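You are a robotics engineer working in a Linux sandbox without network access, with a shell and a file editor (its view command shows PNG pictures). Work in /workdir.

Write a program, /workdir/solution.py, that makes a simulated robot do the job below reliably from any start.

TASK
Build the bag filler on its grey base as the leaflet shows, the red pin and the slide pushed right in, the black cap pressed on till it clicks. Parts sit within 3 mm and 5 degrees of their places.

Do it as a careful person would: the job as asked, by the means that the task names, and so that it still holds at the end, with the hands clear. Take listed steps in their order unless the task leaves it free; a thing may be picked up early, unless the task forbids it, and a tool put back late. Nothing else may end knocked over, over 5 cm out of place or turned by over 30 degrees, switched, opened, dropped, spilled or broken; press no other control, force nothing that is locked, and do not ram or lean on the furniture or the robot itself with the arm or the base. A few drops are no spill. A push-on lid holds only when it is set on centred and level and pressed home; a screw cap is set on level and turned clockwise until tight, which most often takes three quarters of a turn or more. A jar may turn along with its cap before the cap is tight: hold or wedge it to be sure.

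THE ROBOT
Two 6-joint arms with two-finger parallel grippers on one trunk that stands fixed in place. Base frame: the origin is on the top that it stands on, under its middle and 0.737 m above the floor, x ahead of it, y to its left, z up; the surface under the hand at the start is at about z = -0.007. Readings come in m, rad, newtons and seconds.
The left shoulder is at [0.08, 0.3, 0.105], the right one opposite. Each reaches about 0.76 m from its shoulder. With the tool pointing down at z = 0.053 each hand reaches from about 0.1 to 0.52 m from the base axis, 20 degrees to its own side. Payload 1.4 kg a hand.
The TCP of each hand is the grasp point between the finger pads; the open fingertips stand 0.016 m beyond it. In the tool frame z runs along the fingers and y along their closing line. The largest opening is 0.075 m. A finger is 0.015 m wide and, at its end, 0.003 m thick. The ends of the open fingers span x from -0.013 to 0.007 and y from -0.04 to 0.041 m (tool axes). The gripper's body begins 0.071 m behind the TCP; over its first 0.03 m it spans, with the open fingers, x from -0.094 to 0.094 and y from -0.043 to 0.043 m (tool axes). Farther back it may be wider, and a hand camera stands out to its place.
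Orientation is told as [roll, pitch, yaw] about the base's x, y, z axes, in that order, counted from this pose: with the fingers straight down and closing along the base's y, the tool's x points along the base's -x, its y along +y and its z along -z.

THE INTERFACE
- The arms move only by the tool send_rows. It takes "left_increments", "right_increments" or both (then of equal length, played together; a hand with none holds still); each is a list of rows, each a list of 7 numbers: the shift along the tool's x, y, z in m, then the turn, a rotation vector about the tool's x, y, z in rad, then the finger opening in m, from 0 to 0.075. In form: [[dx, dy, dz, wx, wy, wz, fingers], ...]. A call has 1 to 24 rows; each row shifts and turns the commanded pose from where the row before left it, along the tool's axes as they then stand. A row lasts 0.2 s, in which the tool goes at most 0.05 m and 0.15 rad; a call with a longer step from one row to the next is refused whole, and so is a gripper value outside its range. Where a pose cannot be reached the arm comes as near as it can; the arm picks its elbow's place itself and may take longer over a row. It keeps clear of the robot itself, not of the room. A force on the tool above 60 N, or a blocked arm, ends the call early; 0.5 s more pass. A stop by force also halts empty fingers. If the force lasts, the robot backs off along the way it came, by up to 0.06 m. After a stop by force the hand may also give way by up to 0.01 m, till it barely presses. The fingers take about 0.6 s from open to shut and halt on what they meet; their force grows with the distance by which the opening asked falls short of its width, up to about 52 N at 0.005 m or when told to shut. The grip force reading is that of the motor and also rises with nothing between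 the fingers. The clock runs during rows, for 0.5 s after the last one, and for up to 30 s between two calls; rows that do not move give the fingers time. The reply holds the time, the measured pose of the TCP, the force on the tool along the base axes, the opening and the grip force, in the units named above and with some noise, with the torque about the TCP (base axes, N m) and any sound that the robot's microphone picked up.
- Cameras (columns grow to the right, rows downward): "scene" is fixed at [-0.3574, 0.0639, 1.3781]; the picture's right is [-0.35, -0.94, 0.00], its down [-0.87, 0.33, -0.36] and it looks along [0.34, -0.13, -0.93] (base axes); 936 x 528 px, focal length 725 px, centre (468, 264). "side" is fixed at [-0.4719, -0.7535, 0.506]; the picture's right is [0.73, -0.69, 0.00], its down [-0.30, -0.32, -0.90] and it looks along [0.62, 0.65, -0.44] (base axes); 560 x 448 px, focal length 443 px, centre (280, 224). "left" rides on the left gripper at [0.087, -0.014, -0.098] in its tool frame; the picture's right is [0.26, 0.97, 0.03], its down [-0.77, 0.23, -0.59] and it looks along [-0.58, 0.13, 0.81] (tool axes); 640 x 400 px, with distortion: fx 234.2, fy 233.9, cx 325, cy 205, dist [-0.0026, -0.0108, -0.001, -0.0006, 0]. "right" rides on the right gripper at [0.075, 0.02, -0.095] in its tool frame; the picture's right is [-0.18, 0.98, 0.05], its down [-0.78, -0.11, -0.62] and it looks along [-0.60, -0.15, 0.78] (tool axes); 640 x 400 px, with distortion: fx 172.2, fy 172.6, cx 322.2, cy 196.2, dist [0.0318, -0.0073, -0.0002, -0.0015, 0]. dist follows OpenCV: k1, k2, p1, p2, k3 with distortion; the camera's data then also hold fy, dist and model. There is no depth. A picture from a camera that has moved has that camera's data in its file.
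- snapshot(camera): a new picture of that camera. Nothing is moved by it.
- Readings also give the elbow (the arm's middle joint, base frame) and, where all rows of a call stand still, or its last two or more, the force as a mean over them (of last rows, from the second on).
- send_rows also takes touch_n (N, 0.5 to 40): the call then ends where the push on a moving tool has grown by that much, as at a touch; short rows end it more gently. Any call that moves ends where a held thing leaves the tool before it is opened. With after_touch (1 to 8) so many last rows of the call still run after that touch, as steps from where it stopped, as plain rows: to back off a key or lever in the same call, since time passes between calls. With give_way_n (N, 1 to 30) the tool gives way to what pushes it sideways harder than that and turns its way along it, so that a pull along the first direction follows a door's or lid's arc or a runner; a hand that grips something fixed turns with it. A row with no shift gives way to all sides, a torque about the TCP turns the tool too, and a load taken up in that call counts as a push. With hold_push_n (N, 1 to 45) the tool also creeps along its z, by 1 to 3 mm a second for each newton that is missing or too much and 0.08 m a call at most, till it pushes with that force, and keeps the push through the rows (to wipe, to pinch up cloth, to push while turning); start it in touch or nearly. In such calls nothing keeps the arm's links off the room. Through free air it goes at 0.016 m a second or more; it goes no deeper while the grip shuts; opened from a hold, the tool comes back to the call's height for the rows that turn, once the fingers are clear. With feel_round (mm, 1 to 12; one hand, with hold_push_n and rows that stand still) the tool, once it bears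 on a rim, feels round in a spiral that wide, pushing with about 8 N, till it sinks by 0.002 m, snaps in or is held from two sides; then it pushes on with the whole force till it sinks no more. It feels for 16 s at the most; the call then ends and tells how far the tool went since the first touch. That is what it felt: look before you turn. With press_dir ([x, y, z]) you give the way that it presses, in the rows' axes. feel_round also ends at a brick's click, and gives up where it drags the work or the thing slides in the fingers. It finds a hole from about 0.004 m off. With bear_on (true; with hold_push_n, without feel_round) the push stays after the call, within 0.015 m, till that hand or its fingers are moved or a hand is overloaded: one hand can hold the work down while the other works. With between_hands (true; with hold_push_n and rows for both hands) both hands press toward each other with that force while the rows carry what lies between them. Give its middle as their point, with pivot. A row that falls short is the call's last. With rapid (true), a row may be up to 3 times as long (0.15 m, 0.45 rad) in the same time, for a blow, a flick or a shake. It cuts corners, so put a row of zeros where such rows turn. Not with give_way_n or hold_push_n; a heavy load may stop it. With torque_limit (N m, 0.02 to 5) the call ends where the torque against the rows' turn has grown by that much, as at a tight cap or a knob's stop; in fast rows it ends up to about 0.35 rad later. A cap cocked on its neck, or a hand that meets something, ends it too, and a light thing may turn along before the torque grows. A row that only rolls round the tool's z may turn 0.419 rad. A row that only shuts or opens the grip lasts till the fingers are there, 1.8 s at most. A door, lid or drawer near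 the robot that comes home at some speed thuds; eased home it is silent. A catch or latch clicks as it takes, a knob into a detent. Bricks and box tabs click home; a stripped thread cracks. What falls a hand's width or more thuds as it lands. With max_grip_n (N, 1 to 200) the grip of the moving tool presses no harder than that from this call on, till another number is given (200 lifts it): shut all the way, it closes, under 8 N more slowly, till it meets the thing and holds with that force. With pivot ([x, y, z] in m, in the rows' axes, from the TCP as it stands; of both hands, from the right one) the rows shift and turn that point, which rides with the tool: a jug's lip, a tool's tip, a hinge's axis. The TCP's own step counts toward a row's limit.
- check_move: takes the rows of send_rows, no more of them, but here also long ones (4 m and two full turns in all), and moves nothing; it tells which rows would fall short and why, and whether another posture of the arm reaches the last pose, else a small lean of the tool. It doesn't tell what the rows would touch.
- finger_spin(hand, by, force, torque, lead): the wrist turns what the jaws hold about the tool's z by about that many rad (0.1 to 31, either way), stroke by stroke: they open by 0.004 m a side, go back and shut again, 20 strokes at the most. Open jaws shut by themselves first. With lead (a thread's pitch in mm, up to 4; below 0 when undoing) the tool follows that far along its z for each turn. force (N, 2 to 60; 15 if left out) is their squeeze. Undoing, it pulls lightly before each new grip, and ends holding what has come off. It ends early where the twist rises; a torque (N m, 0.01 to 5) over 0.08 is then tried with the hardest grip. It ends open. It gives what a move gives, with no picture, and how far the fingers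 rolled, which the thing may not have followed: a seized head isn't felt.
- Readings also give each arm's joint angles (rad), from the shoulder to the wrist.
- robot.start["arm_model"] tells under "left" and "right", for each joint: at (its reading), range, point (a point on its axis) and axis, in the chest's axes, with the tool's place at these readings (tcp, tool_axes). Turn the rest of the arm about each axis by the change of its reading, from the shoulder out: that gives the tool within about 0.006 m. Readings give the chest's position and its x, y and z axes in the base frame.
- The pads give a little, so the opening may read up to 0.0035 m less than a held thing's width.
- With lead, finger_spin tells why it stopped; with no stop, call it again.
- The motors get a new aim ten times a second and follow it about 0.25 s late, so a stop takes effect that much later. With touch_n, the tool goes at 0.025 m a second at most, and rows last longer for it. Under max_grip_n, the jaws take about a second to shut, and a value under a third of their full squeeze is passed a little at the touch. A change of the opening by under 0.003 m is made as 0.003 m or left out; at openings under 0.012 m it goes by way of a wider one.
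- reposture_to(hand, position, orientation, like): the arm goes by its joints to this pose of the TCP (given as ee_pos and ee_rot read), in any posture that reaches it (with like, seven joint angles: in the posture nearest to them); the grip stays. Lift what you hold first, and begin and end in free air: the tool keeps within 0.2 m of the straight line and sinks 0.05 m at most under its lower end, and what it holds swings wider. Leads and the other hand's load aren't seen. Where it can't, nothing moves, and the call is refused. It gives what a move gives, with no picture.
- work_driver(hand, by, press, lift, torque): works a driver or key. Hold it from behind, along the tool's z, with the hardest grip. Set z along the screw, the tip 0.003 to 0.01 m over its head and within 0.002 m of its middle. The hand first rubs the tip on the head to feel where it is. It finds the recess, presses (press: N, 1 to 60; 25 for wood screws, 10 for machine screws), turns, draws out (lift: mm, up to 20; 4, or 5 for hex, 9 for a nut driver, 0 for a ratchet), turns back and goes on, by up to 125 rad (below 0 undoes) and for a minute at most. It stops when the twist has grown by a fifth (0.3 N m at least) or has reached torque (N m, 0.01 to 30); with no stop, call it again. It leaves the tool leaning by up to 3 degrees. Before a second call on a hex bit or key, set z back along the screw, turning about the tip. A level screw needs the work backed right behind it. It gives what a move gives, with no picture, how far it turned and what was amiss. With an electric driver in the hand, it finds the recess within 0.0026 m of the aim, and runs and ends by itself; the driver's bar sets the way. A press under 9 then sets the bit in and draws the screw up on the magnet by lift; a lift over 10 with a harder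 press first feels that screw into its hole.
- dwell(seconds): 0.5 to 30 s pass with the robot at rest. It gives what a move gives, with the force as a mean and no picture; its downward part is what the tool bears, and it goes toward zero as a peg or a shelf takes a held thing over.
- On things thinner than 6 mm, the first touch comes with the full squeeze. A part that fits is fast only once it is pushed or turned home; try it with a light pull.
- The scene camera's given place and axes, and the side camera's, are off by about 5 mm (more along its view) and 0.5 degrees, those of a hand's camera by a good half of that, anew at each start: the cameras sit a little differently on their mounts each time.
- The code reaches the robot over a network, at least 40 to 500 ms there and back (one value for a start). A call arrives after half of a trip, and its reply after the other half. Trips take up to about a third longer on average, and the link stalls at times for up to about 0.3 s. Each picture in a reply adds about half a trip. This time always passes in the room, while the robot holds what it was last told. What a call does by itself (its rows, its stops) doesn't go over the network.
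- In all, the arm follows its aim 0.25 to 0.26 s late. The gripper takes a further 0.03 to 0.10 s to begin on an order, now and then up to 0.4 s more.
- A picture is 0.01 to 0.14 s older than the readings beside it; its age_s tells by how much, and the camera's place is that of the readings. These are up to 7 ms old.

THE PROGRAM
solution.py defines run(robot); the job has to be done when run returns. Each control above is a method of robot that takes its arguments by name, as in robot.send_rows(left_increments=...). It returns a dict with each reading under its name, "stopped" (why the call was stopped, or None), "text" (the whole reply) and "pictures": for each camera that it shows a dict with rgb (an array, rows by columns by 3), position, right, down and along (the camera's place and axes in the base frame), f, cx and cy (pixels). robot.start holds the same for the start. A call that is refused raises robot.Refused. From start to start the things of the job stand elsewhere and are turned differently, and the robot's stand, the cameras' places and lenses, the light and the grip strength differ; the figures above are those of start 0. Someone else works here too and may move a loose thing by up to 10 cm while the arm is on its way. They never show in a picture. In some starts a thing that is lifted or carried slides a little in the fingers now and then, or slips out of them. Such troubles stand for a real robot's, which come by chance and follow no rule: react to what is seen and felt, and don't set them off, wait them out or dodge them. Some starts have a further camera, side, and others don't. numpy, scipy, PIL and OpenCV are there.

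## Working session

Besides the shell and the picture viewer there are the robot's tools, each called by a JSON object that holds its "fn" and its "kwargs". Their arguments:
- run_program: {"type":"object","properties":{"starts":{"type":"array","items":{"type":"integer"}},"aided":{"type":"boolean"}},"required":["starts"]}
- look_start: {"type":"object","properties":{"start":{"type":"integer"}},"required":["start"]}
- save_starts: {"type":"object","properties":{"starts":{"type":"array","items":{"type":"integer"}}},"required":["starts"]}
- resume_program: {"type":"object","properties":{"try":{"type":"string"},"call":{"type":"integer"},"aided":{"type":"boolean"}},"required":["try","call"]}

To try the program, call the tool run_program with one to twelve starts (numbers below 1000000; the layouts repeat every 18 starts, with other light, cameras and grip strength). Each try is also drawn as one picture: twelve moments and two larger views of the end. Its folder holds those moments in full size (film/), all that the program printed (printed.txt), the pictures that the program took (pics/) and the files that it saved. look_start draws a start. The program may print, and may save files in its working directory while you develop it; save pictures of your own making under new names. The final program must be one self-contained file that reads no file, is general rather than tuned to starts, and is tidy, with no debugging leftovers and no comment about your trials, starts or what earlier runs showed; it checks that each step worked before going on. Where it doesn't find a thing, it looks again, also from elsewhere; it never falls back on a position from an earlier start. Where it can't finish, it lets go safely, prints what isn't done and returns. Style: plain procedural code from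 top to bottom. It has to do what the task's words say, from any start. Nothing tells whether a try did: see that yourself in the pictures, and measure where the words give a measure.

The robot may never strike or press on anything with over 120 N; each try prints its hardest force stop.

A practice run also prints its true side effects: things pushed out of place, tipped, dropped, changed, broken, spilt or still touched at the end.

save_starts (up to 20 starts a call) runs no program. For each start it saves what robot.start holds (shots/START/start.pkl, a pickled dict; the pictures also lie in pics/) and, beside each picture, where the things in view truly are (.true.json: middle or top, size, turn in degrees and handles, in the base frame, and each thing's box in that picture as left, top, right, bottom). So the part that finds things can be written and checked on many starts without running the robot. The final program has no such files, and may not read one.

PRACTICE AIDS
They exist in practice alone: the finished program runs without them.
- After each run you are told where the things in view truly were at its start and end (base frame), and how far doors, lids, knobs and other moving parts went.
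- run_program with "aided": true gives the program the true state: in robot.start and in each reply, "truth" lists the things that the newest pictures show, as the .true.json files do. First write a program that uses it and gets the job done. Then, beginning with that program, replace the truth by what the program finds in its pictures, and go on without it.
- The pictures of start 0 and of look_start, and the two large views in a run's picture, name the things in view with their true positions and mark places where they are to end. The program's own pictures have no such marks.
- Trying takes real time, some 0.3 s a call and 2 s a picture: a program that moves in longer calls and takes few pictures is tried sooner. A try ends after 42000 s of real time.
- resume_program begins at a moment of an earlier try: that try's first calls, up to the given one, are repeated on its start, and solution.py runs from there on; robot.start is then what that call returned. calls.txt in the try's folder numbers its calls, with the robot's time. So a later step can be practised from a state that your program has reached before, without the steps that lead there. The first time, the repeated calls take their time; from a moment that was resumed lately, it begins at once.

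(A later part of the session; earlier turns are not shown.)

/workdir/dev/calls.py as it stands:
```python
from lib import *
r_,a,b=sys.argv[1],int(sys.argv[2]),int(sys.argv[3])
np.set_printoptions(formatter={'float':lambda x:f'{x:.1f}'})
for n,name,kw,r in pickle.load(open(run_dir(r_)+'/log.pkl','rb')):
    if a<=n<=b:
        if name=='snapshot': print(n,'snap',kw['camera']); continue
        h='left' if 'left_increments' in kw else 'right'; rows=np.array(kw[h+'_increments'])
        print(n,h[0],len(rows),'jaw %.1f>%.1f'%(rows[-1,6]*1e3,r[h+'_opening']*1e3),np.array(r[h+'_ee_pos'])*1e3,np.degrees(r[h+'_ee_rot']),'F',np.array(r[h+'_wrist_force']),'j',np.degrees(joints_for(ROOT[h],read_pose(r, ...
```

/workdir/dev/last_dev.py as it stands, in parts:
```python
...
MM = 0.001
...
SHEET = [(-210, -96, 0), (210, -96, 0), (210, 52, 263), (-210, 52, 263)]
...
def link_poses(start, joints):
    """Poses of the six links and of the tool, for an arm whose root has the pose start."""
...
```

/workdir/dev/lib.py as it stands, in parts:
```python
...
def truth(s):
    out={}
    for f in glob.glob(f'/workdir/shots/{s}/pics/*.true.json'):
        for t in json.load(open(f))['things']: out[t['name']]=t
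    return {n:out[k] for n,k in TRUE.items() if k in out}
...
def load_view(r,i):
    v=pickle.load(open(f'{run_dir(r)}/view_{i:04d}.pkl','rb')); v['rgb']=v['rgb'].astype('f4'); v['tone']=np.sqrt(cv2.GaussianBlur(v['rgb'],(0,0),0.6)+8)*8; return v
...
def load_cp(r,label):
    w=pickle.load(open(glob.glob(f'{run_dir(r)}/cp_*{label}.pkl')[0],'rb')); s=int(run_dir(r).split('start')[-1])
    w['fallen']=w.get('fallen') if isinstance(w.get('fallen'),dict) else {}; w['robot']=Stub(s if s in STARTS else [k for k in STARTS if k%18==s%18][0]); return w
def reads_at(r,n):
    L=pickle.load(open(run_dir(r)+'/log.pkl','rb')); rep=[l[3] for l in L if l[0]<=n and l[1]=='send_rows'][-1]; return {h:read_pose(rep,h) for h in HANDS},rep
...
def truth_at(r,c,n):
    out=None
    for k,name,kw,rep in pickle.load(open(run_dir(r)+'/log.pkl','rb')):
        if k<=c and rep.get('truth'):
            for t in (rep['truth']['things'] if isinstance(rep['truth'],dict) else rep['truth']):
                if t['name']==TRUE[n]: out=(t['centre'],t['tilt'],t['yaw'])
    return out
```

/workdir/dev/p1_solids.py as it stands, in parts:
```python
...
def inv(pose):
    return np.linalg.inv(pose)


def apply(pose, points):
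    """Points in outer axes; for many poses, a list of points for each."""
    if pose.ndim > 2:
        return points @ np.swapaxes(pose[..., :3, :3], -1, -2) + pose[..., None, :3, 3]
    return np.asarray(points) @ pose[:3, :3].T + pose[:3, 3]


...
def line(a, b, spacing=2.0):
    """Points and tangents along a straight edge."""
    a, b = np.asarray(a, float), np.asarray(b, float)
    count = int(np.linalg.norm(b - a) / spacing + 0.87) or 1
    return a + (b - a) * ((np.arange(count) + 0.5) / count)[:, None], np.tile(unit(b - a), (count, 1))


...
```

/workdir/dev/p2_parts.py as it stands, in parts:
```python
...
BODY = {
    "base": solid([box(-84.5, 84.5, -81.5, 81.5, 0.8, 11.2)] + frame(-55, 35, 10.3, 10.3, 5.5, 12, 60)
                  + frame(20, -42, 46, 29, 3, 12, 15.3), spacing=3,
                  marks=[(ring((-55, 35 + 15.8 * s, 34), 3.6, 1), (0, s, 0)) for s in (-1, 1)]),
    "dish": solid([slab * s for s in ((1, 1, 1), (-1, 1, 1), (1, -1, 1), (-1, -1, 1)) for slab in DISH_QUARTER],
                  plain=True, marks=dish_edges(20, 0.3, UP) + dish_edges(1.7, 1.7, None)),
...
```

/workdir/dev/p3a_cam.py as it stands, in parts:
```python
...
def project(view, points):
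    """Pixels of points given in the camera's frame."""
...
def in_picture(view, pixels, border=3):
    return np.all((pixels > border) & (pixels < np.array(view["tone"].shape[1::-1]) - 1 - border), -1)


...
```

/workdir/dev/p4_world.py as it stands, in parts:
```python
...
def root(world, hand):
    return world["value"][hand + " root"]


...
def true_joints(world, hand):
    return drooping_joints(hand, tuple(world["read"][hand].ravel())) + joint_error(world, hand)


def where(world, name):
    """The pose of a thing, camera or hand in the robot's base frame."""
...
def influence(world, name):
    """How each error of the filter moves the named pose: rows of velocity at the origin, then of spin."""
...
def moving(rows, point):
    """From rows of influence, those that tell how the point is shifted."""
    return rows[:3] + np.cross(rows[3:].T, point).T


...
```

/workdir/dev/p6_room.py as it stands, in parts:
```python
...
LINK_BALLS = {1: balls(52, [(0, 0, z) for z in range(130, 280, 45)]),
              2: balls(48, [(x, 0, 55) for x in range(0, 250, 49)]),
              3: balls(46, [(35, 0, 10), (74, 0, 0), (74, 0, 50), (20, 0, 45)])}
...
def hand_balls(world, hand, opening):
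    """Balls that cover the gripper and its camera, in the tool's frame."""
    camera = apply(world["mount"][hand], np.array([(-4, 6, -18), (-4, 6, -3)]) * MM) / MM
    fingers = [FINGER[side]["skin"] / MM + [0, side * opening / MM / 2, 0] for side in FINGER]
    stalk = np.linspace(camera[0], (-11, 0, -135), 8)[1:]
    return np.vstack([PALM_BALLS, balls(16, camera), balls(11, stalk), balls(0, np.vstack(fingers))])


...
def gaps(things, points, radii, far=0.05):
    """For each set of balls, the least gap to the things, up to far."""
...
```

{"fn": "run_program", "kwargs": {"starts": [231,233,234,235,236,237,243,245,249], "aided": true}}

```text
start 231: the program ran to its end; ended at 1214 s after 559 calls; force stops 0; side effects: none; picture: runs/044_start231/film.png
truly, at the start (base frame, m): filler base middle [0.304, 0.033, 0.025], turned -173.0 degrees; spill dish middle [0.46, 0.066, 0.005], turned -84.0 degrees; filler column middle [0.558, 0.34, 0.079], turned -141.0 degrees; red locking pin middle [0.165, 0.334, 0.019], turned -74.0 degrees; filler head middle [0.271, 0.296, 0.035], turned -88.0 degrees; bag spout middle [0.34, -0.089, 0.022], turned 28.0 degrees; portion slide middle [0.332, -0.286, 0.016], turned -173.0 degrees; slide cover middle [0.157, -0.129, 0.006], turned -168.0 degrees; cracker hopper middle [0.585, -0.199, 0.037], turned -168.0 degrees; hopper lid middle [0.467, -0.097, 0.009], turned -77.0 degrees; column cap middle [0.089, 0.14, 0.002], turned -2.0 degrees; insulating bar middle [0.373, -0.394, 0.001], turned 41.0 degrees; filler parts board middle [0.279, 0.293, 0.01], turned -74.0 degrees; black arm grip middle [0.556, -0.372, 0.004], turned -40.0 degrees; jaw cover middle [0.411, -0.479, 0.0], turned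 12.0 degrees; brass terminal nut middle [0.453, -0.547, 0.002], turned -119.0 degrees
truly, at the end (base frame, m): filler base middle [0.304, 0.033, 0.025], turned -173.0 degrees; spill dish middle [0.278, 0.073, 0.017], turned 8.0 degrees; filler column middle [0.363, 0.005, 0.091], turned -173.0 degrees; filler head middle [0.313, 0.027, 0.124], turned -173.0 degrees; bag spout middle [0.278, 0.073, 0.092], turned 7.0 degrees; portion slide middle [0.288, -0.01, 0.144], turned -172.0 degrees; slide cover middle [0.287, -0.005, 0.156], turned -173.0 degrees; cracker hopper middle [0.286, -0.005, 0.193], turned -134.0 degrees; hopper lid middle [0.285, -0.004, 0.242], turned -54.0 degrees; column cap middle [0.362, 0.005, 0.174], turned -71.0 degrees
the bag filler is built

start 233: the program ran to its end; ended at 1175 s after 564 calls; force stops 0; side effects: none; picture: runs/044_start233/film.png
truly, at the start (base frame, m): filler base middle [0.32, 0.232, 0.024], turned -85.0 degrees; spill dish middle [0.13, 0.15, 0.004], turned 82.0 degrees; filler column middle [0.365, 0.39, 0.086], turned -146.0 degrees; red locking pin middle [0.256, 0.557, 0.018], turned -88.0 degrees; filler head middle [0.415, 0.595, 0.032], turned 100.0 degrees; bag spout middle [0.358, -0.031, 0.021], turned 23.0 degrees; portion slide middle [0.127, -0.011, 0.015], turned 140.0 degrees; slide cover middle [0.464, 0.232, 0.005], turned 15.0 degrees; cracker hopper middle [0.545, -0.065, 0.036], turned 164.0 degrees; hopper lid middle [0.455, 0.096, 0.008], turned -106.0 degrees; column cap middle [0.145, 0.41, 0.001], turned 69.0 degrees; jaw cover middle [0.341, -0.3, -0.001], turned 1.0 degrees; insulating bar middle [0.343, -0.214, 0.0], turned -7.0 degrees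; black arm grip middle [0.511, -0.254, 0.002], turned -63.0 degrees; brass terminal nut middle [0.33, -0.407, 0.0], turned -78.0 degrees; brass terminal nut middle [0.234, -0.379, 0.0], turned -123.0 degrees
truly, at the end (base frame, m): filler base middle [0.32, 0.232, 0.024], turned -85.0 degrees; spill dish middle [0.279, 0.209, 0.016], turned 95.0 degrees; filler column middle [0.349, 0.29, 0.09], turned -85.0 degrees; red locking pin middle [0.344, 0.29, 0.027], turned -84.0 degrees; filler head middle [0.326, 0.241, 0.122], turned -85.0 degrees; bag spout middle [0.279, 0.208, 0.091], turned 73.0 degrees; portion slide middle [0.363, 0.215, 0.143], turned -85.0 degrees; slide cover middle [0.356, 0.214, 0.155], turned -85.0 degrees; cracker hopper middle [0.355, 0.214, 0.192], turned -175.0 degrees; hopper lid middle [0.356, 0.213, 0.241], turned -145.0 degrees; column cap middle [0.349, 0.289, 0.173], turned -44.0 degrees
the bag filler is built

start 234: the program ran to its end; ended at 1180 s after 558 calls; force stops 0; side effects: none; picture: runs/044_start234/film.png
truly, at the start (base frame, m): filler base middle [0.242, -0.124, 0.023], turned 76.0 degrees; spill dish middle [0.046, -0.147, 0.003], turned 15.0 degrees; filler column middle [0.049, 0.138, 0.077], turned -128.0 degrees; red locking pin middle [0.223, 0.253, 0.017], turned -96.0 degrees; filler head middle [0.339, 0.193, 0.033], turned 24.0 degrees; bag spout middle [-0.031, -0.45, 0.02], turned -32.0 degrees; portion slide middle [0.215, -0.292, 0.014], turned -145.0 degrees; slide cover middle [0.392, -0.024, 0.004], turned 1.0 degrees; cracker hopper middle [0.276, -0.45, 0.035], turned -26.0 degrees; hopper lid middle [0.335, -0.289, 0.007], turned -90.0 degrees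; column cap middle [0.194, 0.131, 0.008], turned 12.0 degrees; filler parts board middle [0.313, 0.173, 0.008], turned -96.0 degrees; filler leaflet middle [0.541, -0.133, 0.126], turned -95.0 degrees; insulating bar middle [0.206, -0.556, -0.001], turned -3.0 degrees; black arm grip middle [0.372, -0.63, 0.001], turned -97.0 degrees; jaw cover middle [0.187, -0.627, -0.002], turned -6.0 degrees
truly, at the end (base frame, m): filler base middle [0.242, -0.124, 0.023], turned 76.0 degrees; spill dish middle [0.288, -0.116, 0.015], turned 76.0 degrees; filler column middle [0.195, -0.168, 0.089], turned 76.0 degrees; filler head middle [0.233, -0.13, 0.122], turned 76.0 degrees; bag spout middle [0.288, -0.115, 0.09], turned 103.0 degrees; portion slide middle [0.207, -0.092, 0.142], turned 76.0 degrees; slide cover middle [0.213, -0.095, 0.154], turned 77.0 degrees; cracker hopper middle [0.214, -0.094, 0.191], turned 63.0 degrees; hopper lid middle [0.215, -0.094, 0.24], turned -44.0 degrees; column cap middle [0.195, -0.167, 0.172], turned -3.0 degrees
the bag filler is built

start 235: the program ran to its end; ended at 1009 s after 491 calls; force stops 0; side effects: none; picture: runs/044_start235/film.png
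truly, at the start (base frame, m): filler base middle [0.248, 0.185, 0.021], turned -81.0 degrees; spill dish middle [0.39, 0.224, 0.001], turned -98.0 degrees; filler column middle [0.325, 0.657, 0.075], turned -163.0 degrees; red locking pin middle [0.153, 0.521, 0.015], turned -85.0 degrees; filler head middle [0.255, 0.429, 0.031], turned -120.0 degrees; bag spout middle [0.041, 0.107, 0.018], turned 58.0 degrees; portion slide middle [0.275, -0.023, 0.012], turned 12.0 degrees; slide cover middle [0.381, -0.039, 0.002], turned 176.0 degrees; cracker hopper middle [0.531, -0.109, 0.033], turned 123.0 degrees; hopper lid middle [0.417, 0.073, 0.005], turned -93.0 degrees; column cap middle [0.137, 0.401, 0.006], turned 10.0 degrees; jaw cover middle [0.36, -0.311, -0.004], turned 10.0 degrees; brass terminal nut middle [0.371, -0.362, -0.002], turned -82.0 degrees; insulating bar middle [0.389, -0.219, -0.003], turned 11.0 degrees; filler leaflet middle [0.567, 0.268, 0.124], turned -80.0 degrees; black arm grip middle [0.561, -0.245, 0.0], turned -81.0 degrees
truly, at the end (base frame, m): filler base middle [0.248, 0.185, 0.021], turned -81.0 degrees; spill dish middle [0.209, 0.158, 0.013], turned -81.0 degrees; filler column middle [0.274, 0.245, 0.087], turned 99.0 degrees; red locking pin middle [0.269, 0.244, 0.025], turned -78.0 degrees; filler head middle [0.254, 0.194, 0.12], turned -81.0 degrees; bag spout middle [0.21, 0.16, 0.088], turned 123.0 degrees; portion slide middle [0.293, 0.17, 0.14], turned -81.0 degrees; slide cover middle [0.285, 0.169, 0.152], turned -81.0 degrees; cracker hopper middle [0.285, 0.168, 0.189], turned 163.0 degrees; hopper lid middle [0.285, 0.167, 0.238], turned -159.0 degrees; column cap middle [0.274, 0.244, 0.17], turned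 -115.0 degrees
the bag filler is built

start 236: the program ran to its end; ended at 1012 s after 496 calls; force stops 0; side effects: none; picture: runs/044_start236/film.png
truly, at the start (base frame, m): filler base middle [0.338, 0.083, 0.026], turned -102.0 degrees; spill dish middle [0.314, -0.229, 0.006], turned 61.0 degrees; filler column middle [0.5, 0.419, 0.088], turned 123.0 degrees; red locking pin middle [0.373, 0.423, 0.02], turned -102.0 degrees; filler head middle [0.38, 0.279, 0.03], turned 170.0 degrees; bag spout middle [0.168, -0.041, 0.023], turned -120.0 degrees; portion slide middle [0.159, -0.163, 0.017], turned -170.0 degrees; slide cover middle [0.459, -0.024, 0.007], turned -105.0 degrees; cracker hopper middle [0.461, -0.285, 0.038], turned -136.0 degrees; hopper lid middle [0.352, -0.077, 0.01], turned -124.0 degrees; column cap middle [0.201, 0.366, 0.003], turned 27.0 degrees; filler parts board middle [0.455, 0.334, 0.011], turned -102.0 degrees; insulating bar middle [0.234, -0.374, 0.002], turned -20.0 degrees; black arm grip middle [0.446, -0.493, 0.004], turned -60.0 degrees; jaw cover middle [0.221, -0.436, 0.001], turned -24.0 degrees; brass terminal nut middle [0.173, -0.485, 0.002], turned -66.0 degrees
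truly, at the end (base frame, m): filler base middle [0.339, 0.083, 0.026], turned -102.0 degrees; spill dish middle [0.294, 0.073, 0.018], turned 78.0 degrees; filler column middle [0.385, 0.129, 0.092], turned 78.0 degrees; red locking pin middle [0.38, 0.13, 0.029], turned -103.0 degrees; filler head middle [0.348, 0.09, 0.125], turned -102.0 degrees; bag spout middle [0.293, 0.072, 0.093], turned -57.0 degrees; portion slide middle [0.375, 0.054, 0.145], turned -102.0 degrees; slide cover middle [0.368, 0.055, 0.157], turned -103.0 degrees; cracker hopper middle [0.367, 0.054, 0.194], turned -103.0 degrees; hopper lid middle [0.367, 0.053, 0.243], turned -137.0 degrees; column cap middle [0.385, 0.128, 0.175], turned -46.0 degrees
the bag filler is built

start 237: the program ran to its end; ended at 1150 s after 519 calls; force stops 0; side effects: none; picture: runs/044_start237/film.png
truly, at the start (base frame, m): filler base middle [0.336, 0.051, 0.026], turned -99.0 degrees; spill dish middle [0.475, 0.08, 0.006], turned 85.0 degrees; filler column middle [0.385, 0.192, 0.08], turned -10.0 degrees; red locking pin middle [0.343, 0.396, 0.02], turned -99.0 degrees; filler head middle [0.404, 0.304, 0.036], turned -107.0 degrees; bag spout middle [0.215, -0.066, 0.023], turned -173.0 degrees; portion slide middle [0.31, -0.226, 0.017], turned 154.0 degrees; slide cover middle [0.109, 0.057, 0.007], turned -90.0 degrees; cracker hopper middle [0.543, -0.255, 0.038], turned 113.0 degrees; hopper lid middle [0.452, -0.117, 0.01], turned -101.0 degrees; column cap middle [0.261, 0.393, 0.003], turned -97.0 degrees; filler parts board middle [0.43, 0.312, 0.011], turned -99.0 degrees; insulating bar middle [0.288, -0.4, 0.002], turned 5.0 degrees; black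 arm grip middle [0.443, -0.461, 0.004], turned -127.0 degrees; jaw cover middle [0.192, -0.468, 0.001], turned -21.0 degrees; brass terminal nut middle [0.243, -0.569, 0.002], turned -61.0 degrees
truly, at the end (base frame, m): filler base middle [0.337, 0.051, 0.026], turned -99.0 degrees; spill dish middle [0.292, 0.038, 0.018], turned -99.0 degrees; filler column middle [0.38, 0.099, 0.092], turned 81.0 degrees; red locking pin middle [0.374, 0.101, 0.029], turned -100.0 degrees; filler head middle [0.345, 0.058, 0.125], turned -99.0 degrees; bag spout middle [0.292, 0.037, 0.093], turned -115.0 degrees; portion slide middle [0.374, 0.023, 0.145], turned -99.0 degrees; slide cover middle [0.367, 0.024, 0.157], turned -99.0 degrees; cracker hopper middle [0.366, 0.022, 0.194], turned 144.0 degrees; hopper lid middle [0.366, 0.021, 0.243], turned -81.0 degrees; column cap middle [0.38, 0.098, 0.175], turned -151.0 degrees
the bag filler is built

start 243: the program ran to its end; ended at 1198 s after 634 calls; force stops 0; side effects: none; picture: runs/044_start243/film.png
truly, at the start (base frame, m): filler base middle [0.245, 0.31, 0.023], turned -91.0 degrees; spill dish middle [0.191, 0.123, 0.003], turned -74.0 degrees; filler column middle [0.312, 0.617, 0.085], turned -105.0 degrees; red locking pin middle [0.166, 0.627, 0.017], turned -95.0 degrees; filler head middle [0.289, 0.447, 0.033], turned 72.0 degrees; bag spout middle [0.075, 0.124, 0.02], turned 120.0 degrees; portion slide middle [0.174, 0.016, 0.014], turned -90.0 degrees; slide cover middle [0.381, 0.373, 0.004], turned -179.0 degrees; cracker hopper middle [0.405, -0.044, 0.035], turned -154.0 degrees; hopper lid middle [0.372, 0.16, 0.007], turned 68.0 degrees; column cap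 middle [0.068, 0.511, 0.0], turned -91.0 degrees; black arm grip middle [0.402, -0.205, 0.001], turned -91.0 degrees; filler leaflet middle [0.537, 0.387, 0.125], turned -88.0 degrees; heating element middle [0.387, -0.423, 0.015], turned -98.0 degrees; element board middle [0.387, -0.423, 0.005], turned -98.0 degrees; brass terminal nut middle [0.268, -0.265, -0.001], turned -134.0 degrees
truly, at the end (base frame, m): filler base middle [0.201, 0.308, 0.023], turned -91.0 degrees; spill dish middle [0.16, 0.288, 0.015], turned -92.0 degrees; filler column middle [0.237, 0.361, 0.089], turned -91.0 degrees; red locking pin middle [0.232, 0.363, 0.026], turned -94.0 degrees; filler head middle [0.209, 0.315, 0.121], turned -91.0 degrees; bag spout middle [0.159, 0.288, 0.089], turned -166.0 degrees; portion slide middle [0.242, 0.285, 0.142], turned -91.0 degrees; slide cover middle [0.236, 0.286, 0.154], turned 89.0 degrees; cracker hopper middle [0.237, 0.285, 0.191], turned -112.0 degrees; hopper lid middle [0.237, 0.283, 0.24], turned 36.0 degrees; column cap middle [0.237, 0.36, 0.172], turned 177.0 degrees
the column has slipped out of the fingers
the bag filler is built

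start 245: the program ran to its end; ended at 1296 s after 632 calls; force stops 0; side effects: none; picture: runs/044_start245/film.png
truly, at the start (base frame, m): filler base middle [0.291, -0.073, 0.022], turned 86.0 degrees; spill dish middle [0.445, -0.011, 0.002], turned -96.0 degrees; filler column middle [0.117, 0.153, 0.006], turned 123.0 degrees; red locking pin middle [0.236, 0.289, 0.016], turned -91.0 degrees; filler head middle [0.485, 0.419, 0.021], turned -111.0 degrees; bag spout middle [0.433, -0.311, 0.019], turned -109.0 degrees; portion slide middle [0.258, -0.374, 0.013], turned -98.0 degrees; slide cover middle [0.155, -0.203, 0.003], turned -107.0 degrees; cracker hopper middle [0.575, -0.302, 0.034], turned -92.0 degrees; hopper lid middle [0.44, -0.194, 0.006], turned -75.0 degrees; column cap middle [0.069, 0.166, -0.001], turned -155.0 degrees; filler parts board middle [0.335, 0.218, 0.007], turned -90.0 degrees; insulating bar middle [0.329, -0.51, -0.002], turned 2.0 degrees; black arm grip middle [0.539, -0.552, 0.001], turned -126.0 degrees; jaw cover middle [0.351, -0.592, -0.003], turned 13.0 degrees; filler leaflet middle [0.615, 0.023, 0.125], turned -90.0 degrees
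truly, at the end (base frame, m): filler base middle [0.222, -0.009, 0.022], turned 86.0 degrees; spill dish middle [0.265, 0.007, 0.014], turned -94.0 degrees; filler column middle [0.183, -0.06, 0.088], turned 86.0 degrees; red locking pin middle [0.188, -0.062, 0.026], turned -91.0 degrees; filler head middle [0.214, -0.016, 0.121], turned 86.0 degrees; bag spout middle [0.265, 0.008, 0.089], turned -99.0 degrees; portion slide middle [0.182, 0.016, 0.141], turned 86.0 degrees; slide cover middle [0.188, 0.015, 0.153], turned 86.0 degrees; cracker hopper middle [0.188, 0.015, 0.19], turned -10.0 degrees; hopper lid middle [0.188, 0.016, 0.239], turned -21.0 degrees; column cap middle [0.183, -0.059, 0.171], turned -112.0 degrees
the bag filler is built

start 249: the program ran to its end; ended at 1203 s after 566 calls; force stops 0; side effects: none; picture: runs/044_start249/film.png
truly, at the start (base frame, m): filler base middle [0.304, 0.033, 0.025], turned -173.0 degrees; spill dish middle [0.46, 0.066, 0.005], turned -84.0 degrees; filler column middle [0.558, 0.34, 0.079], turned -141.0 degrees; red locking pin middle [0.165, 0.334, 0.019], turned -74.0 degrees; filler head middle [0.271, 0.296, 0.035], turned -88.0 degrees; bag spout middle [0.34, -0.089, 0.022], turned 28.0 degrees; portion slide middle [0.332, -0.286, 0.016], turned -173.0 degrees; slide cover middle [0.157, -0.129, 0.006], turned -168.0 degrees; cracker hopper middle [0.585, -0.199, 0.037], turned -168.0 degrees; hopper lid middle [0.467, -0.097, 0.009], turned -77.0 degrees; column cap middle [0.089, 0.14, 0.002], turned -2.0 degrees; insulating bar middle [0.373, -0.394, 0.001], turned 41.0 degrees; filler parts board middle [0.279, 0.293, 0.01], turned -74.0 degrees; black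 arm grip middle [0.556, -0.372, 0.004], turned -40.0 degrees; jaw cover middle [0.411, -0.479, 0.0], turned 12.0 degrees; brass terminal nut middle [0.453, -0.547, 0.002], turned -119.0 degrees
truly, at the end (base frame, m): filler base middle [0.304, 0.033, 0.025], turned -173.0 degrees; spill dish middle [0.279, 0.072, 0.017], turned 8.0 degrees; filler column middle [0.363, 0.005, 0.091], turned -173.0 degrees; red locking pin middle [0.363, 0.011, 0.029], turned -172.0 degrees; filler head middle [0.313, 0.027, 0.124], turned -173.0 degrees; bag spout middle [0.279, 0.071, 0.092], turned 20.0 degrees; portion slide middle [0.288, -0.011, 0.144], turned -173.0 degrees; slide cover middle [0.288, -0.004, 0.156], turned -173.0 degrees; cracker hopper middle [0.287, -0.003, 0.193], turned -135.0 degrees; hopper lid middle [0.287, -0.003, 0.242], turned -54.0 degrees; column cap middle [0.362, 0.005, 0.174], turned -84.0 degrees
the bag filler is built
```

```bash
cd /workdir/dev; export OMP_NUM_THREADS=1 OPENBLAS_NUM_THREADS=1; python3 judge.py '044*' | cut -c1-220; python3 moves.py '044*' | cut -c1-220; grep -h "viewpoints" ../runs/044*/log.txt | awk '{print $3}' | sort | uniq -c; mkdir -p bak14; cp p*.py bak14/
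```

```text
044_start231 559 calls OK dis1.4 col0.4 pin1.0 hea0.7 cap2.2 spo0.8 sli1.3 cov1.5 hop1.6 lid1.6
044_start233 564 calls OK dis1.2 col1.2 pin1.1 hea1.4 cap2.2 spo1.2 sli0.3 cov0.8 hop1.4 lid1.6
044_start234 558 calls OK dis1.4 col1.0 pin0.5 hea0.5 cap2.2 spo1.3 sli1.8 cov1.2 hop1.9 lid1.2
044_start235 491 calls OK dis1.0 col0.4 pin0.6 hea1.0 cap2.2 spo2.3 sli1.1 cov1.9 hop1.6 lid1.2
044_start236 496 calls OK dis1.0 col0.7 pin1.1 hea0.5 cap2.2 spo1.0 sli1.3 cov2.0 hop1.9 lid1.2
044_start237 519 calls OK dis0.6 col1.0 pin1.1 hea0.3 cap2.2 spo0.0 sli1.4 cov2.0 hop2.7 lid1.2
044_start243 634 calls OK dis1.6 col1.4 pin0.9 hea1.4 cap2.2 spo1.2 sli1.3 cov0.8 hop1.9 lid2.1
044_start245 632 calls OK dis1.2 col1.5 pin0.8 hea0.3 cap2.2 spo1.5 sli1.2 cov1.2 hop1.0 lid1.2
044_start249 566 calls OK dis0.5 col0.4 pin1.0 hea0.7 cap2.2 spo1.4 sli0.9 cov1.3 hop1.9 lid0.7
044_start231 166-171(pin) head [-3,1,48,0]; 171-173(pin) head [-129,-274,9,-91]; 173-175(pin) head [-4,9,-34,0]; 175-182(pin) head [6,-5,-34,-1]; 413-427(slide) spout [1,-3,1,2]
044_start233 439-444(cover) leaflet [3,0,0,0]
044_start234 
044_start235 
044_start236 
044_start237 
044_start243 38-40(survey) base [-44,-2,0,0]
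044_start245 32-35(survey) base [-42,39,0,-1]; 35-37(survey) base [-27,25,0,1]; 247-255(pin) board [-1,3,0,-1]
044_start249 127-133(pin) head [-1,3,47,1]; 133-135(pin) head [-135,-278,12,-92]; 135-137(pin) head [-2,8,-36,0]; 137-144(pin) head [7,-3,-34,-1]
    246 6.0
    118 inf
```

View /workdir/runs/044_start231/film.png

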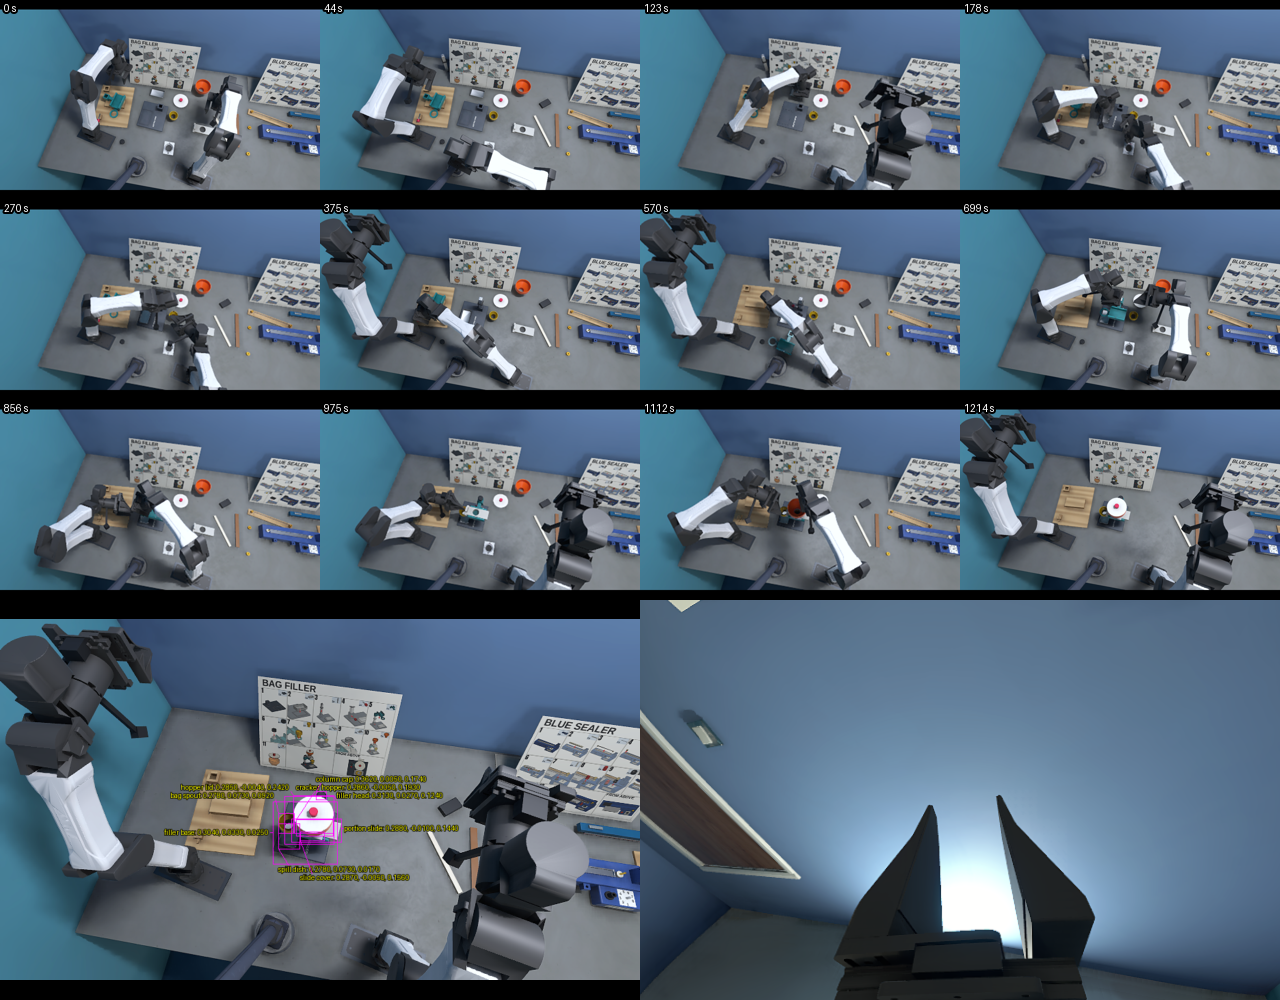

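```bash
cd /workdir/dev; export OMP_NUM_THREADS=1 OPENBLAS_NUM_THREADS=1; awk -F'[][]' '$2>=425 && $2<=456' ../runs/044_start233/log.txt | grep -v "base+" | cut -c1-170; python3 calls.py 044_start233 436 446 | cut -c1-200; grep -h "viewpoints 6.0" ../runs/044*/log.txt | tr -d '[]' | awk '{m=$4; if (NF>4 && $5+0<m+0 && $5!="inf") m=$5; if (m=="inf" && NF>4) m=$5; print (m=="inf")?"inf":int(m)}' | sort -n | uniq -c
```

```text
[425]  viewpoints 6.0 [0.9 0.6]
[427]  see r427 slide 84 84 48 moved [-0.0 0.3 0.1 0.5 -0.5 -0.0] err [-3.1 0.4 0.4] yaw 0.3 tilt 1.4/1
[427] pressed [-0.3 0.0 0.1 0.5 0.4 -0.0] 0.1694665780942565
[427] == checkpoint cover 1014s
[428]  viewpoints 6.0 [1.2 2.9]
[432]  see l432 cover 83 84 moved [-0.1 0.1 -0.0 -0.0 -0.1 -0.2] err [0.5 1.4 -0.6] yaw 0.1 tilt 0.3/0
[432] cover left cost 5.1 spots 1 [-2.4 -0.0 25.3] [-0.1 -0.1 -1.0] [-0.8 0.6 0.0]
[437]  see l437 cover 79 79 moved [-0.1 -0.0 0.0 0.0 -0.0 0.0] err [0.5 1.4 -0.6] yaw 0.1 tilt 0.3/0
[439]  see l439 cover 75 75 moved [-0.0 -0.0 0.0 0.0 -0.0 0.0] err [0.4 1.4 -0.6] yaw 0.1 tilt 0.3/0
[444]  see l444 cover 65 66 64 52 moved [0.0 0.5 0.7 0.9 -0.5 -0.2] err [-1.1 2.1 1.0] yaw 0.6 tilt 0.9/0
[444] set down
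[446]  see l446 cover 70 70 65 57 moved [-0.0 0.1 0.6 0.4 0.1 0.0] err [-1.4 -0.4 0.6] yaw -0.0 tilt 6.9/6
[448]  see l448 cover 68 68 69 57 moved [0.0 -0.1 -0.7 -0.7 -0.7 -0.2] err [-0.7 -0.3 -0.6] yaw -0.1 tilt 1.7/0
[455]  clings? [27.0 22.3] 74.8222904175172
[456]  viewpoints 6.0 [0.3 3.7]
436 l 9 jaw 69.2>69.8 [469.8 238.9 65.9] [1.2 9.2 67.2] F [1.8 0.0 0.6] j [  0  41 -26  79  -8 -66] 
437 snap left
438 l 10 jaw 69.2>69.8 [466.0 234.9 44.0] [1.3 9.5 66.9] F [-2.6 -0.5 0.0] j [  0  41 -20  74  -8 -67] 
439 snap left
440 l 10 jaw 69.2>69.8 [465.5 233.7 21.5] [1.6 9.1 67.4] F [-3.6 -0.6 1.0] j [  0  42 -17  70  -8 -67] 
441 l 9 jaw 69.2>69.8 [466.4 232.4 19.7] [1.3 9.3 67.2] F [-1.0 -0.5 0.7] j [ -1  42 -16  69  -8 -67] 
442 l 1 jaw 0.0>48.0 [466.9 232.4 19.7] [1.2 9.3 67.1] F [1.6 -0.5 1.8] j [ -1  42 -17  69  -8 -67] 
443 l 12 jaw 0.0>48.0 [467.7 231.5 63.8] [1.5 9.5 67.0] F [-0.7 0.1 -0.7] j [ -1  41 -25  79  -8 -67] 
444 snap left
445 l 23 jaw 0.0>48.0 [204.4 58.9 81.6] [-0.4 3.0 -67.6] F [1.6 0.6 -0.4] j [-60  15   8  70   0   7] 
446 snap left
    139 0
     84 1
     16 2
      6 3
      1 7
```

```bash
cd /workdir/dev; export OMP_NUM_THREADS=1 OPENBLAS_NUM_THREADS=1; grep -n "leaflet" p2_parts.py p4_world.py p9_grips.py | cut -c1-220; cat > t.py <<'E'
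exec(open('lib.py').read())
r='044_start233'
w=load_cp(r,'cover')
print('believed leaflet',apply(where(w,'leaflet'),BODY['leaflet']['middle']), np.degrees(np.arctan2(*where(w,'leaflet')[1::-1,0])), where(w,'leaflet')[:3,3])
for c in (20,100,430,439,444,500): print(c,truth_at(r,c,'leaflet'))
for n in (436,438,440,441,442,443):
    w['read'],rep=reads_at(r,n)
    j=true_joints(w,'left')
    links=link_poses(root(w,'left'),j[None]); sets={**LINK_BALLS,-1:hand_balls(w,'left',0.07)}
    print(n,{i:round(float(gaps([(BODY['leaflet'],where(w,'leaflet'))],apply(links[i],b[:,:3]),b[:,3],0.2)[0])*1e3,1) for i,b in sets.items()})
E
python3 t.py; grep -n "leaflet" ../runs/044_start233/log.txt | cut -c1-150 | head
```

```text
p2_parts.py:67:    "leaflet": solid([np.array([(x, y, z) for x in (-210, 210) for y, z in ((-96, 0), (52, 263), (96, 0))], float)],
believed leaflet [0.63 0.25 0.12] -87.80483960556974 [ 0.63  0.25 -0.01]
20 None
100 ([0.621, 0.238, 0.126], 0, -88.0)
430 ([0.621, 0.238, 0.126], 0, -88.0)
439 ([0.621, 0.238, 0.126], 0, -88.0)
444 ([0.624, 0.238, 0.126], 0, -88.0)
500 ([0.624, 0.238, 0.126], 0, -88.0)
436 {1: 200.0, 2: 129.8, 3: 55.6, -1: 32.1}
438 {1: 200.0, 2: 121.4, 3: 46.9, -1: 23.7}
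440 {1: 200.0, 2: 111.5, 3: 36.6, -1: 13.5}
441 {1: 200.0, 2: 110.3, 3: 35.3, -1: 11.9}
442 {1: 200.0, 2: 110.1, 3: 35.0, -1: 11.5}
443 {1: 200.0, 2: 129.3, 3: 55.2, -1: 32.2}
12:[18]  find leaflet 2.37 13s [633.0 245.2 -8.0]
```

```bash
cd /workdir/dev; export OMP_NUM_THREADS=1 OPENBLAS_NUM_THREADS=1; sed -n 60,82p p2_parts.py; cat > t.py <<'E'
exec(open('lib.py').read())
for d in sorted(glob.glob('/workdir/runs/04[134]_*')):
    r=d.split('/')[-1]
    w=load_cp(r,'dish'); t=truth_at(r,150,'leaflet')
    if not t: continue
    p=where(w,'leaflet'); e=(apply(p,BODY['leaflet']['middle'])-t[0])@p[:3,:3]
    b=truth_at(r,60,'base'); eb=(apply(where(w,'base'),BODY['base']['middle'])-b[0])@p[:3,:3]
    J=influence(w,'leaflet'); sd=np.sqrt(np.diag(moving(J,p[:3,3])@w['cov']@moving(J,p[:3,3]).T))
    print(r,e*1e3,round(np.degrees(np.arctan2(*p[1::-1,0]))-t[2],1),'base',eb*1e3,'sd',sd*1e3)
E
python3 t.py
```

```text
                   marks=[(ring((x, 0, 5.1), radius), UP) for x, radius in ((0, 18.9), (-28.7, 2.8), (28.7, 2.8))]),
    "hopper": solid(turned=[(0, 0, [(18.4, 0), (20.2, 0), (20.2, 23.5), (48, 58), (48, 84), (45.3, 84), (45.3, 59.6), (18.4, 24.2)])],
                    spacing=3),
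    "lid": solid(turned=[(0, 0, [(0, 0), (42, 0), (42, 6.3), (49, 6.3), (49, 9.5), (9.5, 10), (9.9, 28), (0, 28)])],
                 spacing=2.5),
    "board": solid([box(-110, 110, -140, 140, 0, 8), box(-54, 56, -21, 39, 8, 30), box(-82, -60, -108, -78, 8, 22)]
                   + frame(-71, 103, 10.8, 10.8, 7.2, 8, 30), spacing=6),
    "leaflet": solid([np.array([(x, y, z) for x in (-210, 210) for y, z in ((-96, 0), (52, 263), (96, 0))], float)],
                     marks=[(line(a, b, 5), (0, -9, 4)) for a, b in zip(SHEET, SHEET[1:] + SHEET[:1])], plain=True, spacing=10),
}
WEIGHT = {"column": 2.5, "head": 8.0, "slide": 1.3, "cover": 0.6, "hopper": 0.8, "dish": 0.6}
FINGER = {side: finger(side) for side in (-1, 1)}
PALM = solid([box(-96, 8, -50, 50, -92, -62), box(-77, -11, -33, 33, -200, -92)], plain=True, spacing=10)
CAMERA = solid([box(-20, 20, -20, 20, -25, 15)], plain=True, spacing=10)
ARM_LINKS = [solid([box(*sides)], plain=True, spacing=10) for sides in (
    (-40, 55, -45, 45, -110, 35), (-38, 38, -50, 50, -30, 300), (-45, 285, -44, 44, 15, 100), (-35, 118, -45, 45, -48, 98))]
STAND = [(solid(blocks, turned, plain=True, spacing=20), np.eye(4)) for blocks, turned in (
    ([], [(0, 0, [(0, -10), (54, -10), (54, 50), (42, 55), (42, 115), (0, 115)])]),
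    ([np.vstack([box(-28, 18, -22, 22, 100, 101), box(-180, -128, -22, 22, 540, 541)])], []),
    ([box(-170, -55, -60, 60, 600, 715), box(-180, -128, -22, 22, 540, 600)], []),
    *[([box(20, 100, y - 105, y + 105, -10, 22), box(20, 100, y - 42, y + 42, 22, 70)], []) for y in (-300, 300)])]


041_start209 [ 3.82  3.91 -2.39] 0.5 base [ 1.16  0.71 -0.96] sd [1.83 1.91 1.48]
041_start213 [ 6.17 10.28 -1.28] 0.6 base [-0.14  0.59  0.55] sd [1.86 1.98 1.48]
041_start215 [-11.41  12.74  -2.35] 0.3 base [-1.4  -0.46 -1.3 ] sd [2.03 2.07 1.51]
041_start217 [ 1.54  9.34 -2.22] 0.1 base [-2.11  2.09 -0.44] sd [2.02 1.96 1.51]
041_start218 [-0.82 15.24 -2.09] 0.4 base [-0.85  1.71 -1.03] sd [1.87 2.1  1.49]
041_start219 [ 1.19  6.51 -2.54] 0.1 base [ 1.08  1.03 -1.87] sd [1.81 1.93 1.48]
041_start220 [-9.09 13.17 -4.49] 0.9 base [ 2.25 -3.28 -3.3 ] sd [2.09 2.21 1.54]
041_start221 [-6.17  8.94 -3.3 ] 1.4 base [-0.66 -1.72 -2.36] sd [1.9  2.   1.48]
041_start223 [-8.05  7.38 -3.64] 0.5 base [-1.14 -1.65 -2.5 ] sd [2.04 2.04 1.5 ]
043_start224 [ 0.58 -0.13 -1.74] -0.1 base [ 0.01 -1.78 -0.07] sd [1.99 2.01 1.5 ]
043_start225 [-2.13 -0.18 -1.47] 0.4 base [-0.14 -3.65 -1.17] sd [2.18 1.86 1.5 ]
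043_start226 [-0.98  7.98 -2.71] 0.2 base [-1.42  0.1  -1.79] sd [2.   1.96 1.5 ]
043_start227 [-1.48 12.6  -2.65] 2.3 base [ 1.01 -0.08 -0.69] sd [1.88 2.   1.49]
043_start228 [ 5.52 12.04 -2.83] 0.6 base [-0.34  0.14 -0.85] sd [1.86 2.01 1.49]
043_start229 [ 5.08 12.32 -3.7 ] 1.2 base [ 0.2   1.72 -1.7 ] sd [1.87 2.02 1.48]
043_start230 [-0.66  4.26 -2.18] 0.4 base [-2.08 -0.55 -0.72] sd [1.9  1.99 1.49]
043_start231 [ 6.12 12.53 -1.45] 0.6 base [0.05 0.47 0.27] sd [1.86 1.99 1.48]
043_start232 [ 5.4   9.08 -3.34] 0.2 base [-2.2   0.08 -1.56] sd [1.84 2.07 1.49]
044_start231 [ 6.88 12.9  -1.44] -0.3 base [ 0.72 -0.12  0.41] sd [1.86 1.99 1.48]
044_start233 [-9.42 11.11 -2.18] 0.2 base [-0.81 -0.47 -1.08] sd [2.02 2.03 1.5 ]
044_start234 [-1.47 11.42 -2.64] 0.7 base [ 0.81  1.49 -0.53] sd [1.88 1.84 1.48]
044_start235 [ 4.45  8.92 -2.65] -0.4 base [-0.75 -0.45 -0.69] sd [2.04 1.98 1.52]
044_start236 [-1.87 10.59 -2.5 ] 0.1 base [ 1.34  0.77 -1.54] sd [1.87 2.06 1.48]
044_start237 [-7.1   8.03 -2.28] -0.5 base [-1.38  2.32 -1.53] sd [1.8  1.96 1.48]
044_start243 [-6.76  6.37 -2.09] 0.1 base [ 0.07  0.21 -1.26] sd [2.17 1.84 1.5 ]
044_start245 [ 8.61 12.28 -2.17] 0.2 base [ 0.4   0.03 -0.15] sd [1.9  2.05 1.49]
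044_start249 [ 4.48 12.86 -2.01] 0.5 base [-2.    2.28  0.02] sd [1.88 1.98 1.49]
```

```bash
cd /workdir/dev; export OMP_NUM_THREADS=1 OPENBLAS_NUM_THREADS=1; grep -n "SHEET" p*.py | cut -c1-200; grep -h -A22 '"filler leaflet"' ../shots/0/pics/*scene*.true.json | tr -d ' \n' | cut -c1-400; echo; cat > t.py <<'E'
exec(open('lib.py').read())
r='044_start233'
w=load_cp(r,'cover'); ims=[]
for i in (432,439):
    v=load_view(r,i); w['read']=v['read']; im=v['rgb'].astype('u1')[...,::-1].copy()
    im=cv2.resize(((im/255)**0.7*255).astype('u1'),None,fx=1.5,fy=1.5)
    P=np.vstack([line(a,b,4)[0] for a,b in zip(SHEET,SHEET[1:]+SHEET[:1])])*MM
    Q=np.vstack([line(a,b,4)[0] for a,b in [((-210,-96,0),(210,-96,0)),((-210,-96,0),(-210,52,263)),((210,-96,0),(210,52,263))]])*MM
    for pts,c in ((P,(255,0,255)),(Q,(0,255,0))):
        cam=apply(inv(where(w,v['camera']))@where(w,'leaflet'),pts); px=project(v,cam)
        for p in px[in_picture(v,px)&(cam[:,2]>0)]: cv2.circle(im,tuple((p*1.5).astype(int)),1,c,-1)
    ims.append(im)
cv2.imwrite('/workdir/v/a.png',np.vstack(ims))
print(truth(0).get('leaflet'))
E
python3 t.py
```

```text
p2_parts.py:37:SHEET = [(-210, -96, 0), (210, -96, 0), (210, 52, 263), (-210, 52, 263)]
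p2_parts.py:68:                     marks=[(line(a, b, 5), (0, -9, 4)) for a, b in zip(SHEET, SHEET[1:] + SHEET[:1])], plain=True, spacing=10),
{"time_s":0.0,"things":[{"name":"fillerbase","centre":[0.242,-0.124,0.023],"size":[0.17,0.164,0.06],"yaw":76.0,"tilt":0,"foot_top_z":[-0.007,0.053],"box":[406,186,495,267]},{"name":"spilldish","centre":[0.046,-0.147,0.003],"size":[0.09,0.056,0.02],"yaw":15.0,"tilt":0,"foot_top_z":[-0.007,0.013],"box":[488,296,518,331]},{"name":"fillercolumn","centre":[0.049,0.138,0.077],"size":[0.03,0.03,0.168],"y

{'name': 'filler leaflet', 'centre': [0.541, -0.133, 0.126], 'size': [0.42, 0.193, 0.265], 'yaw': -95.0, 'tilt': 0, 'foot_top_z': [-0.007, 0.258], 'box': [-48, 94, 139, 468]}
```

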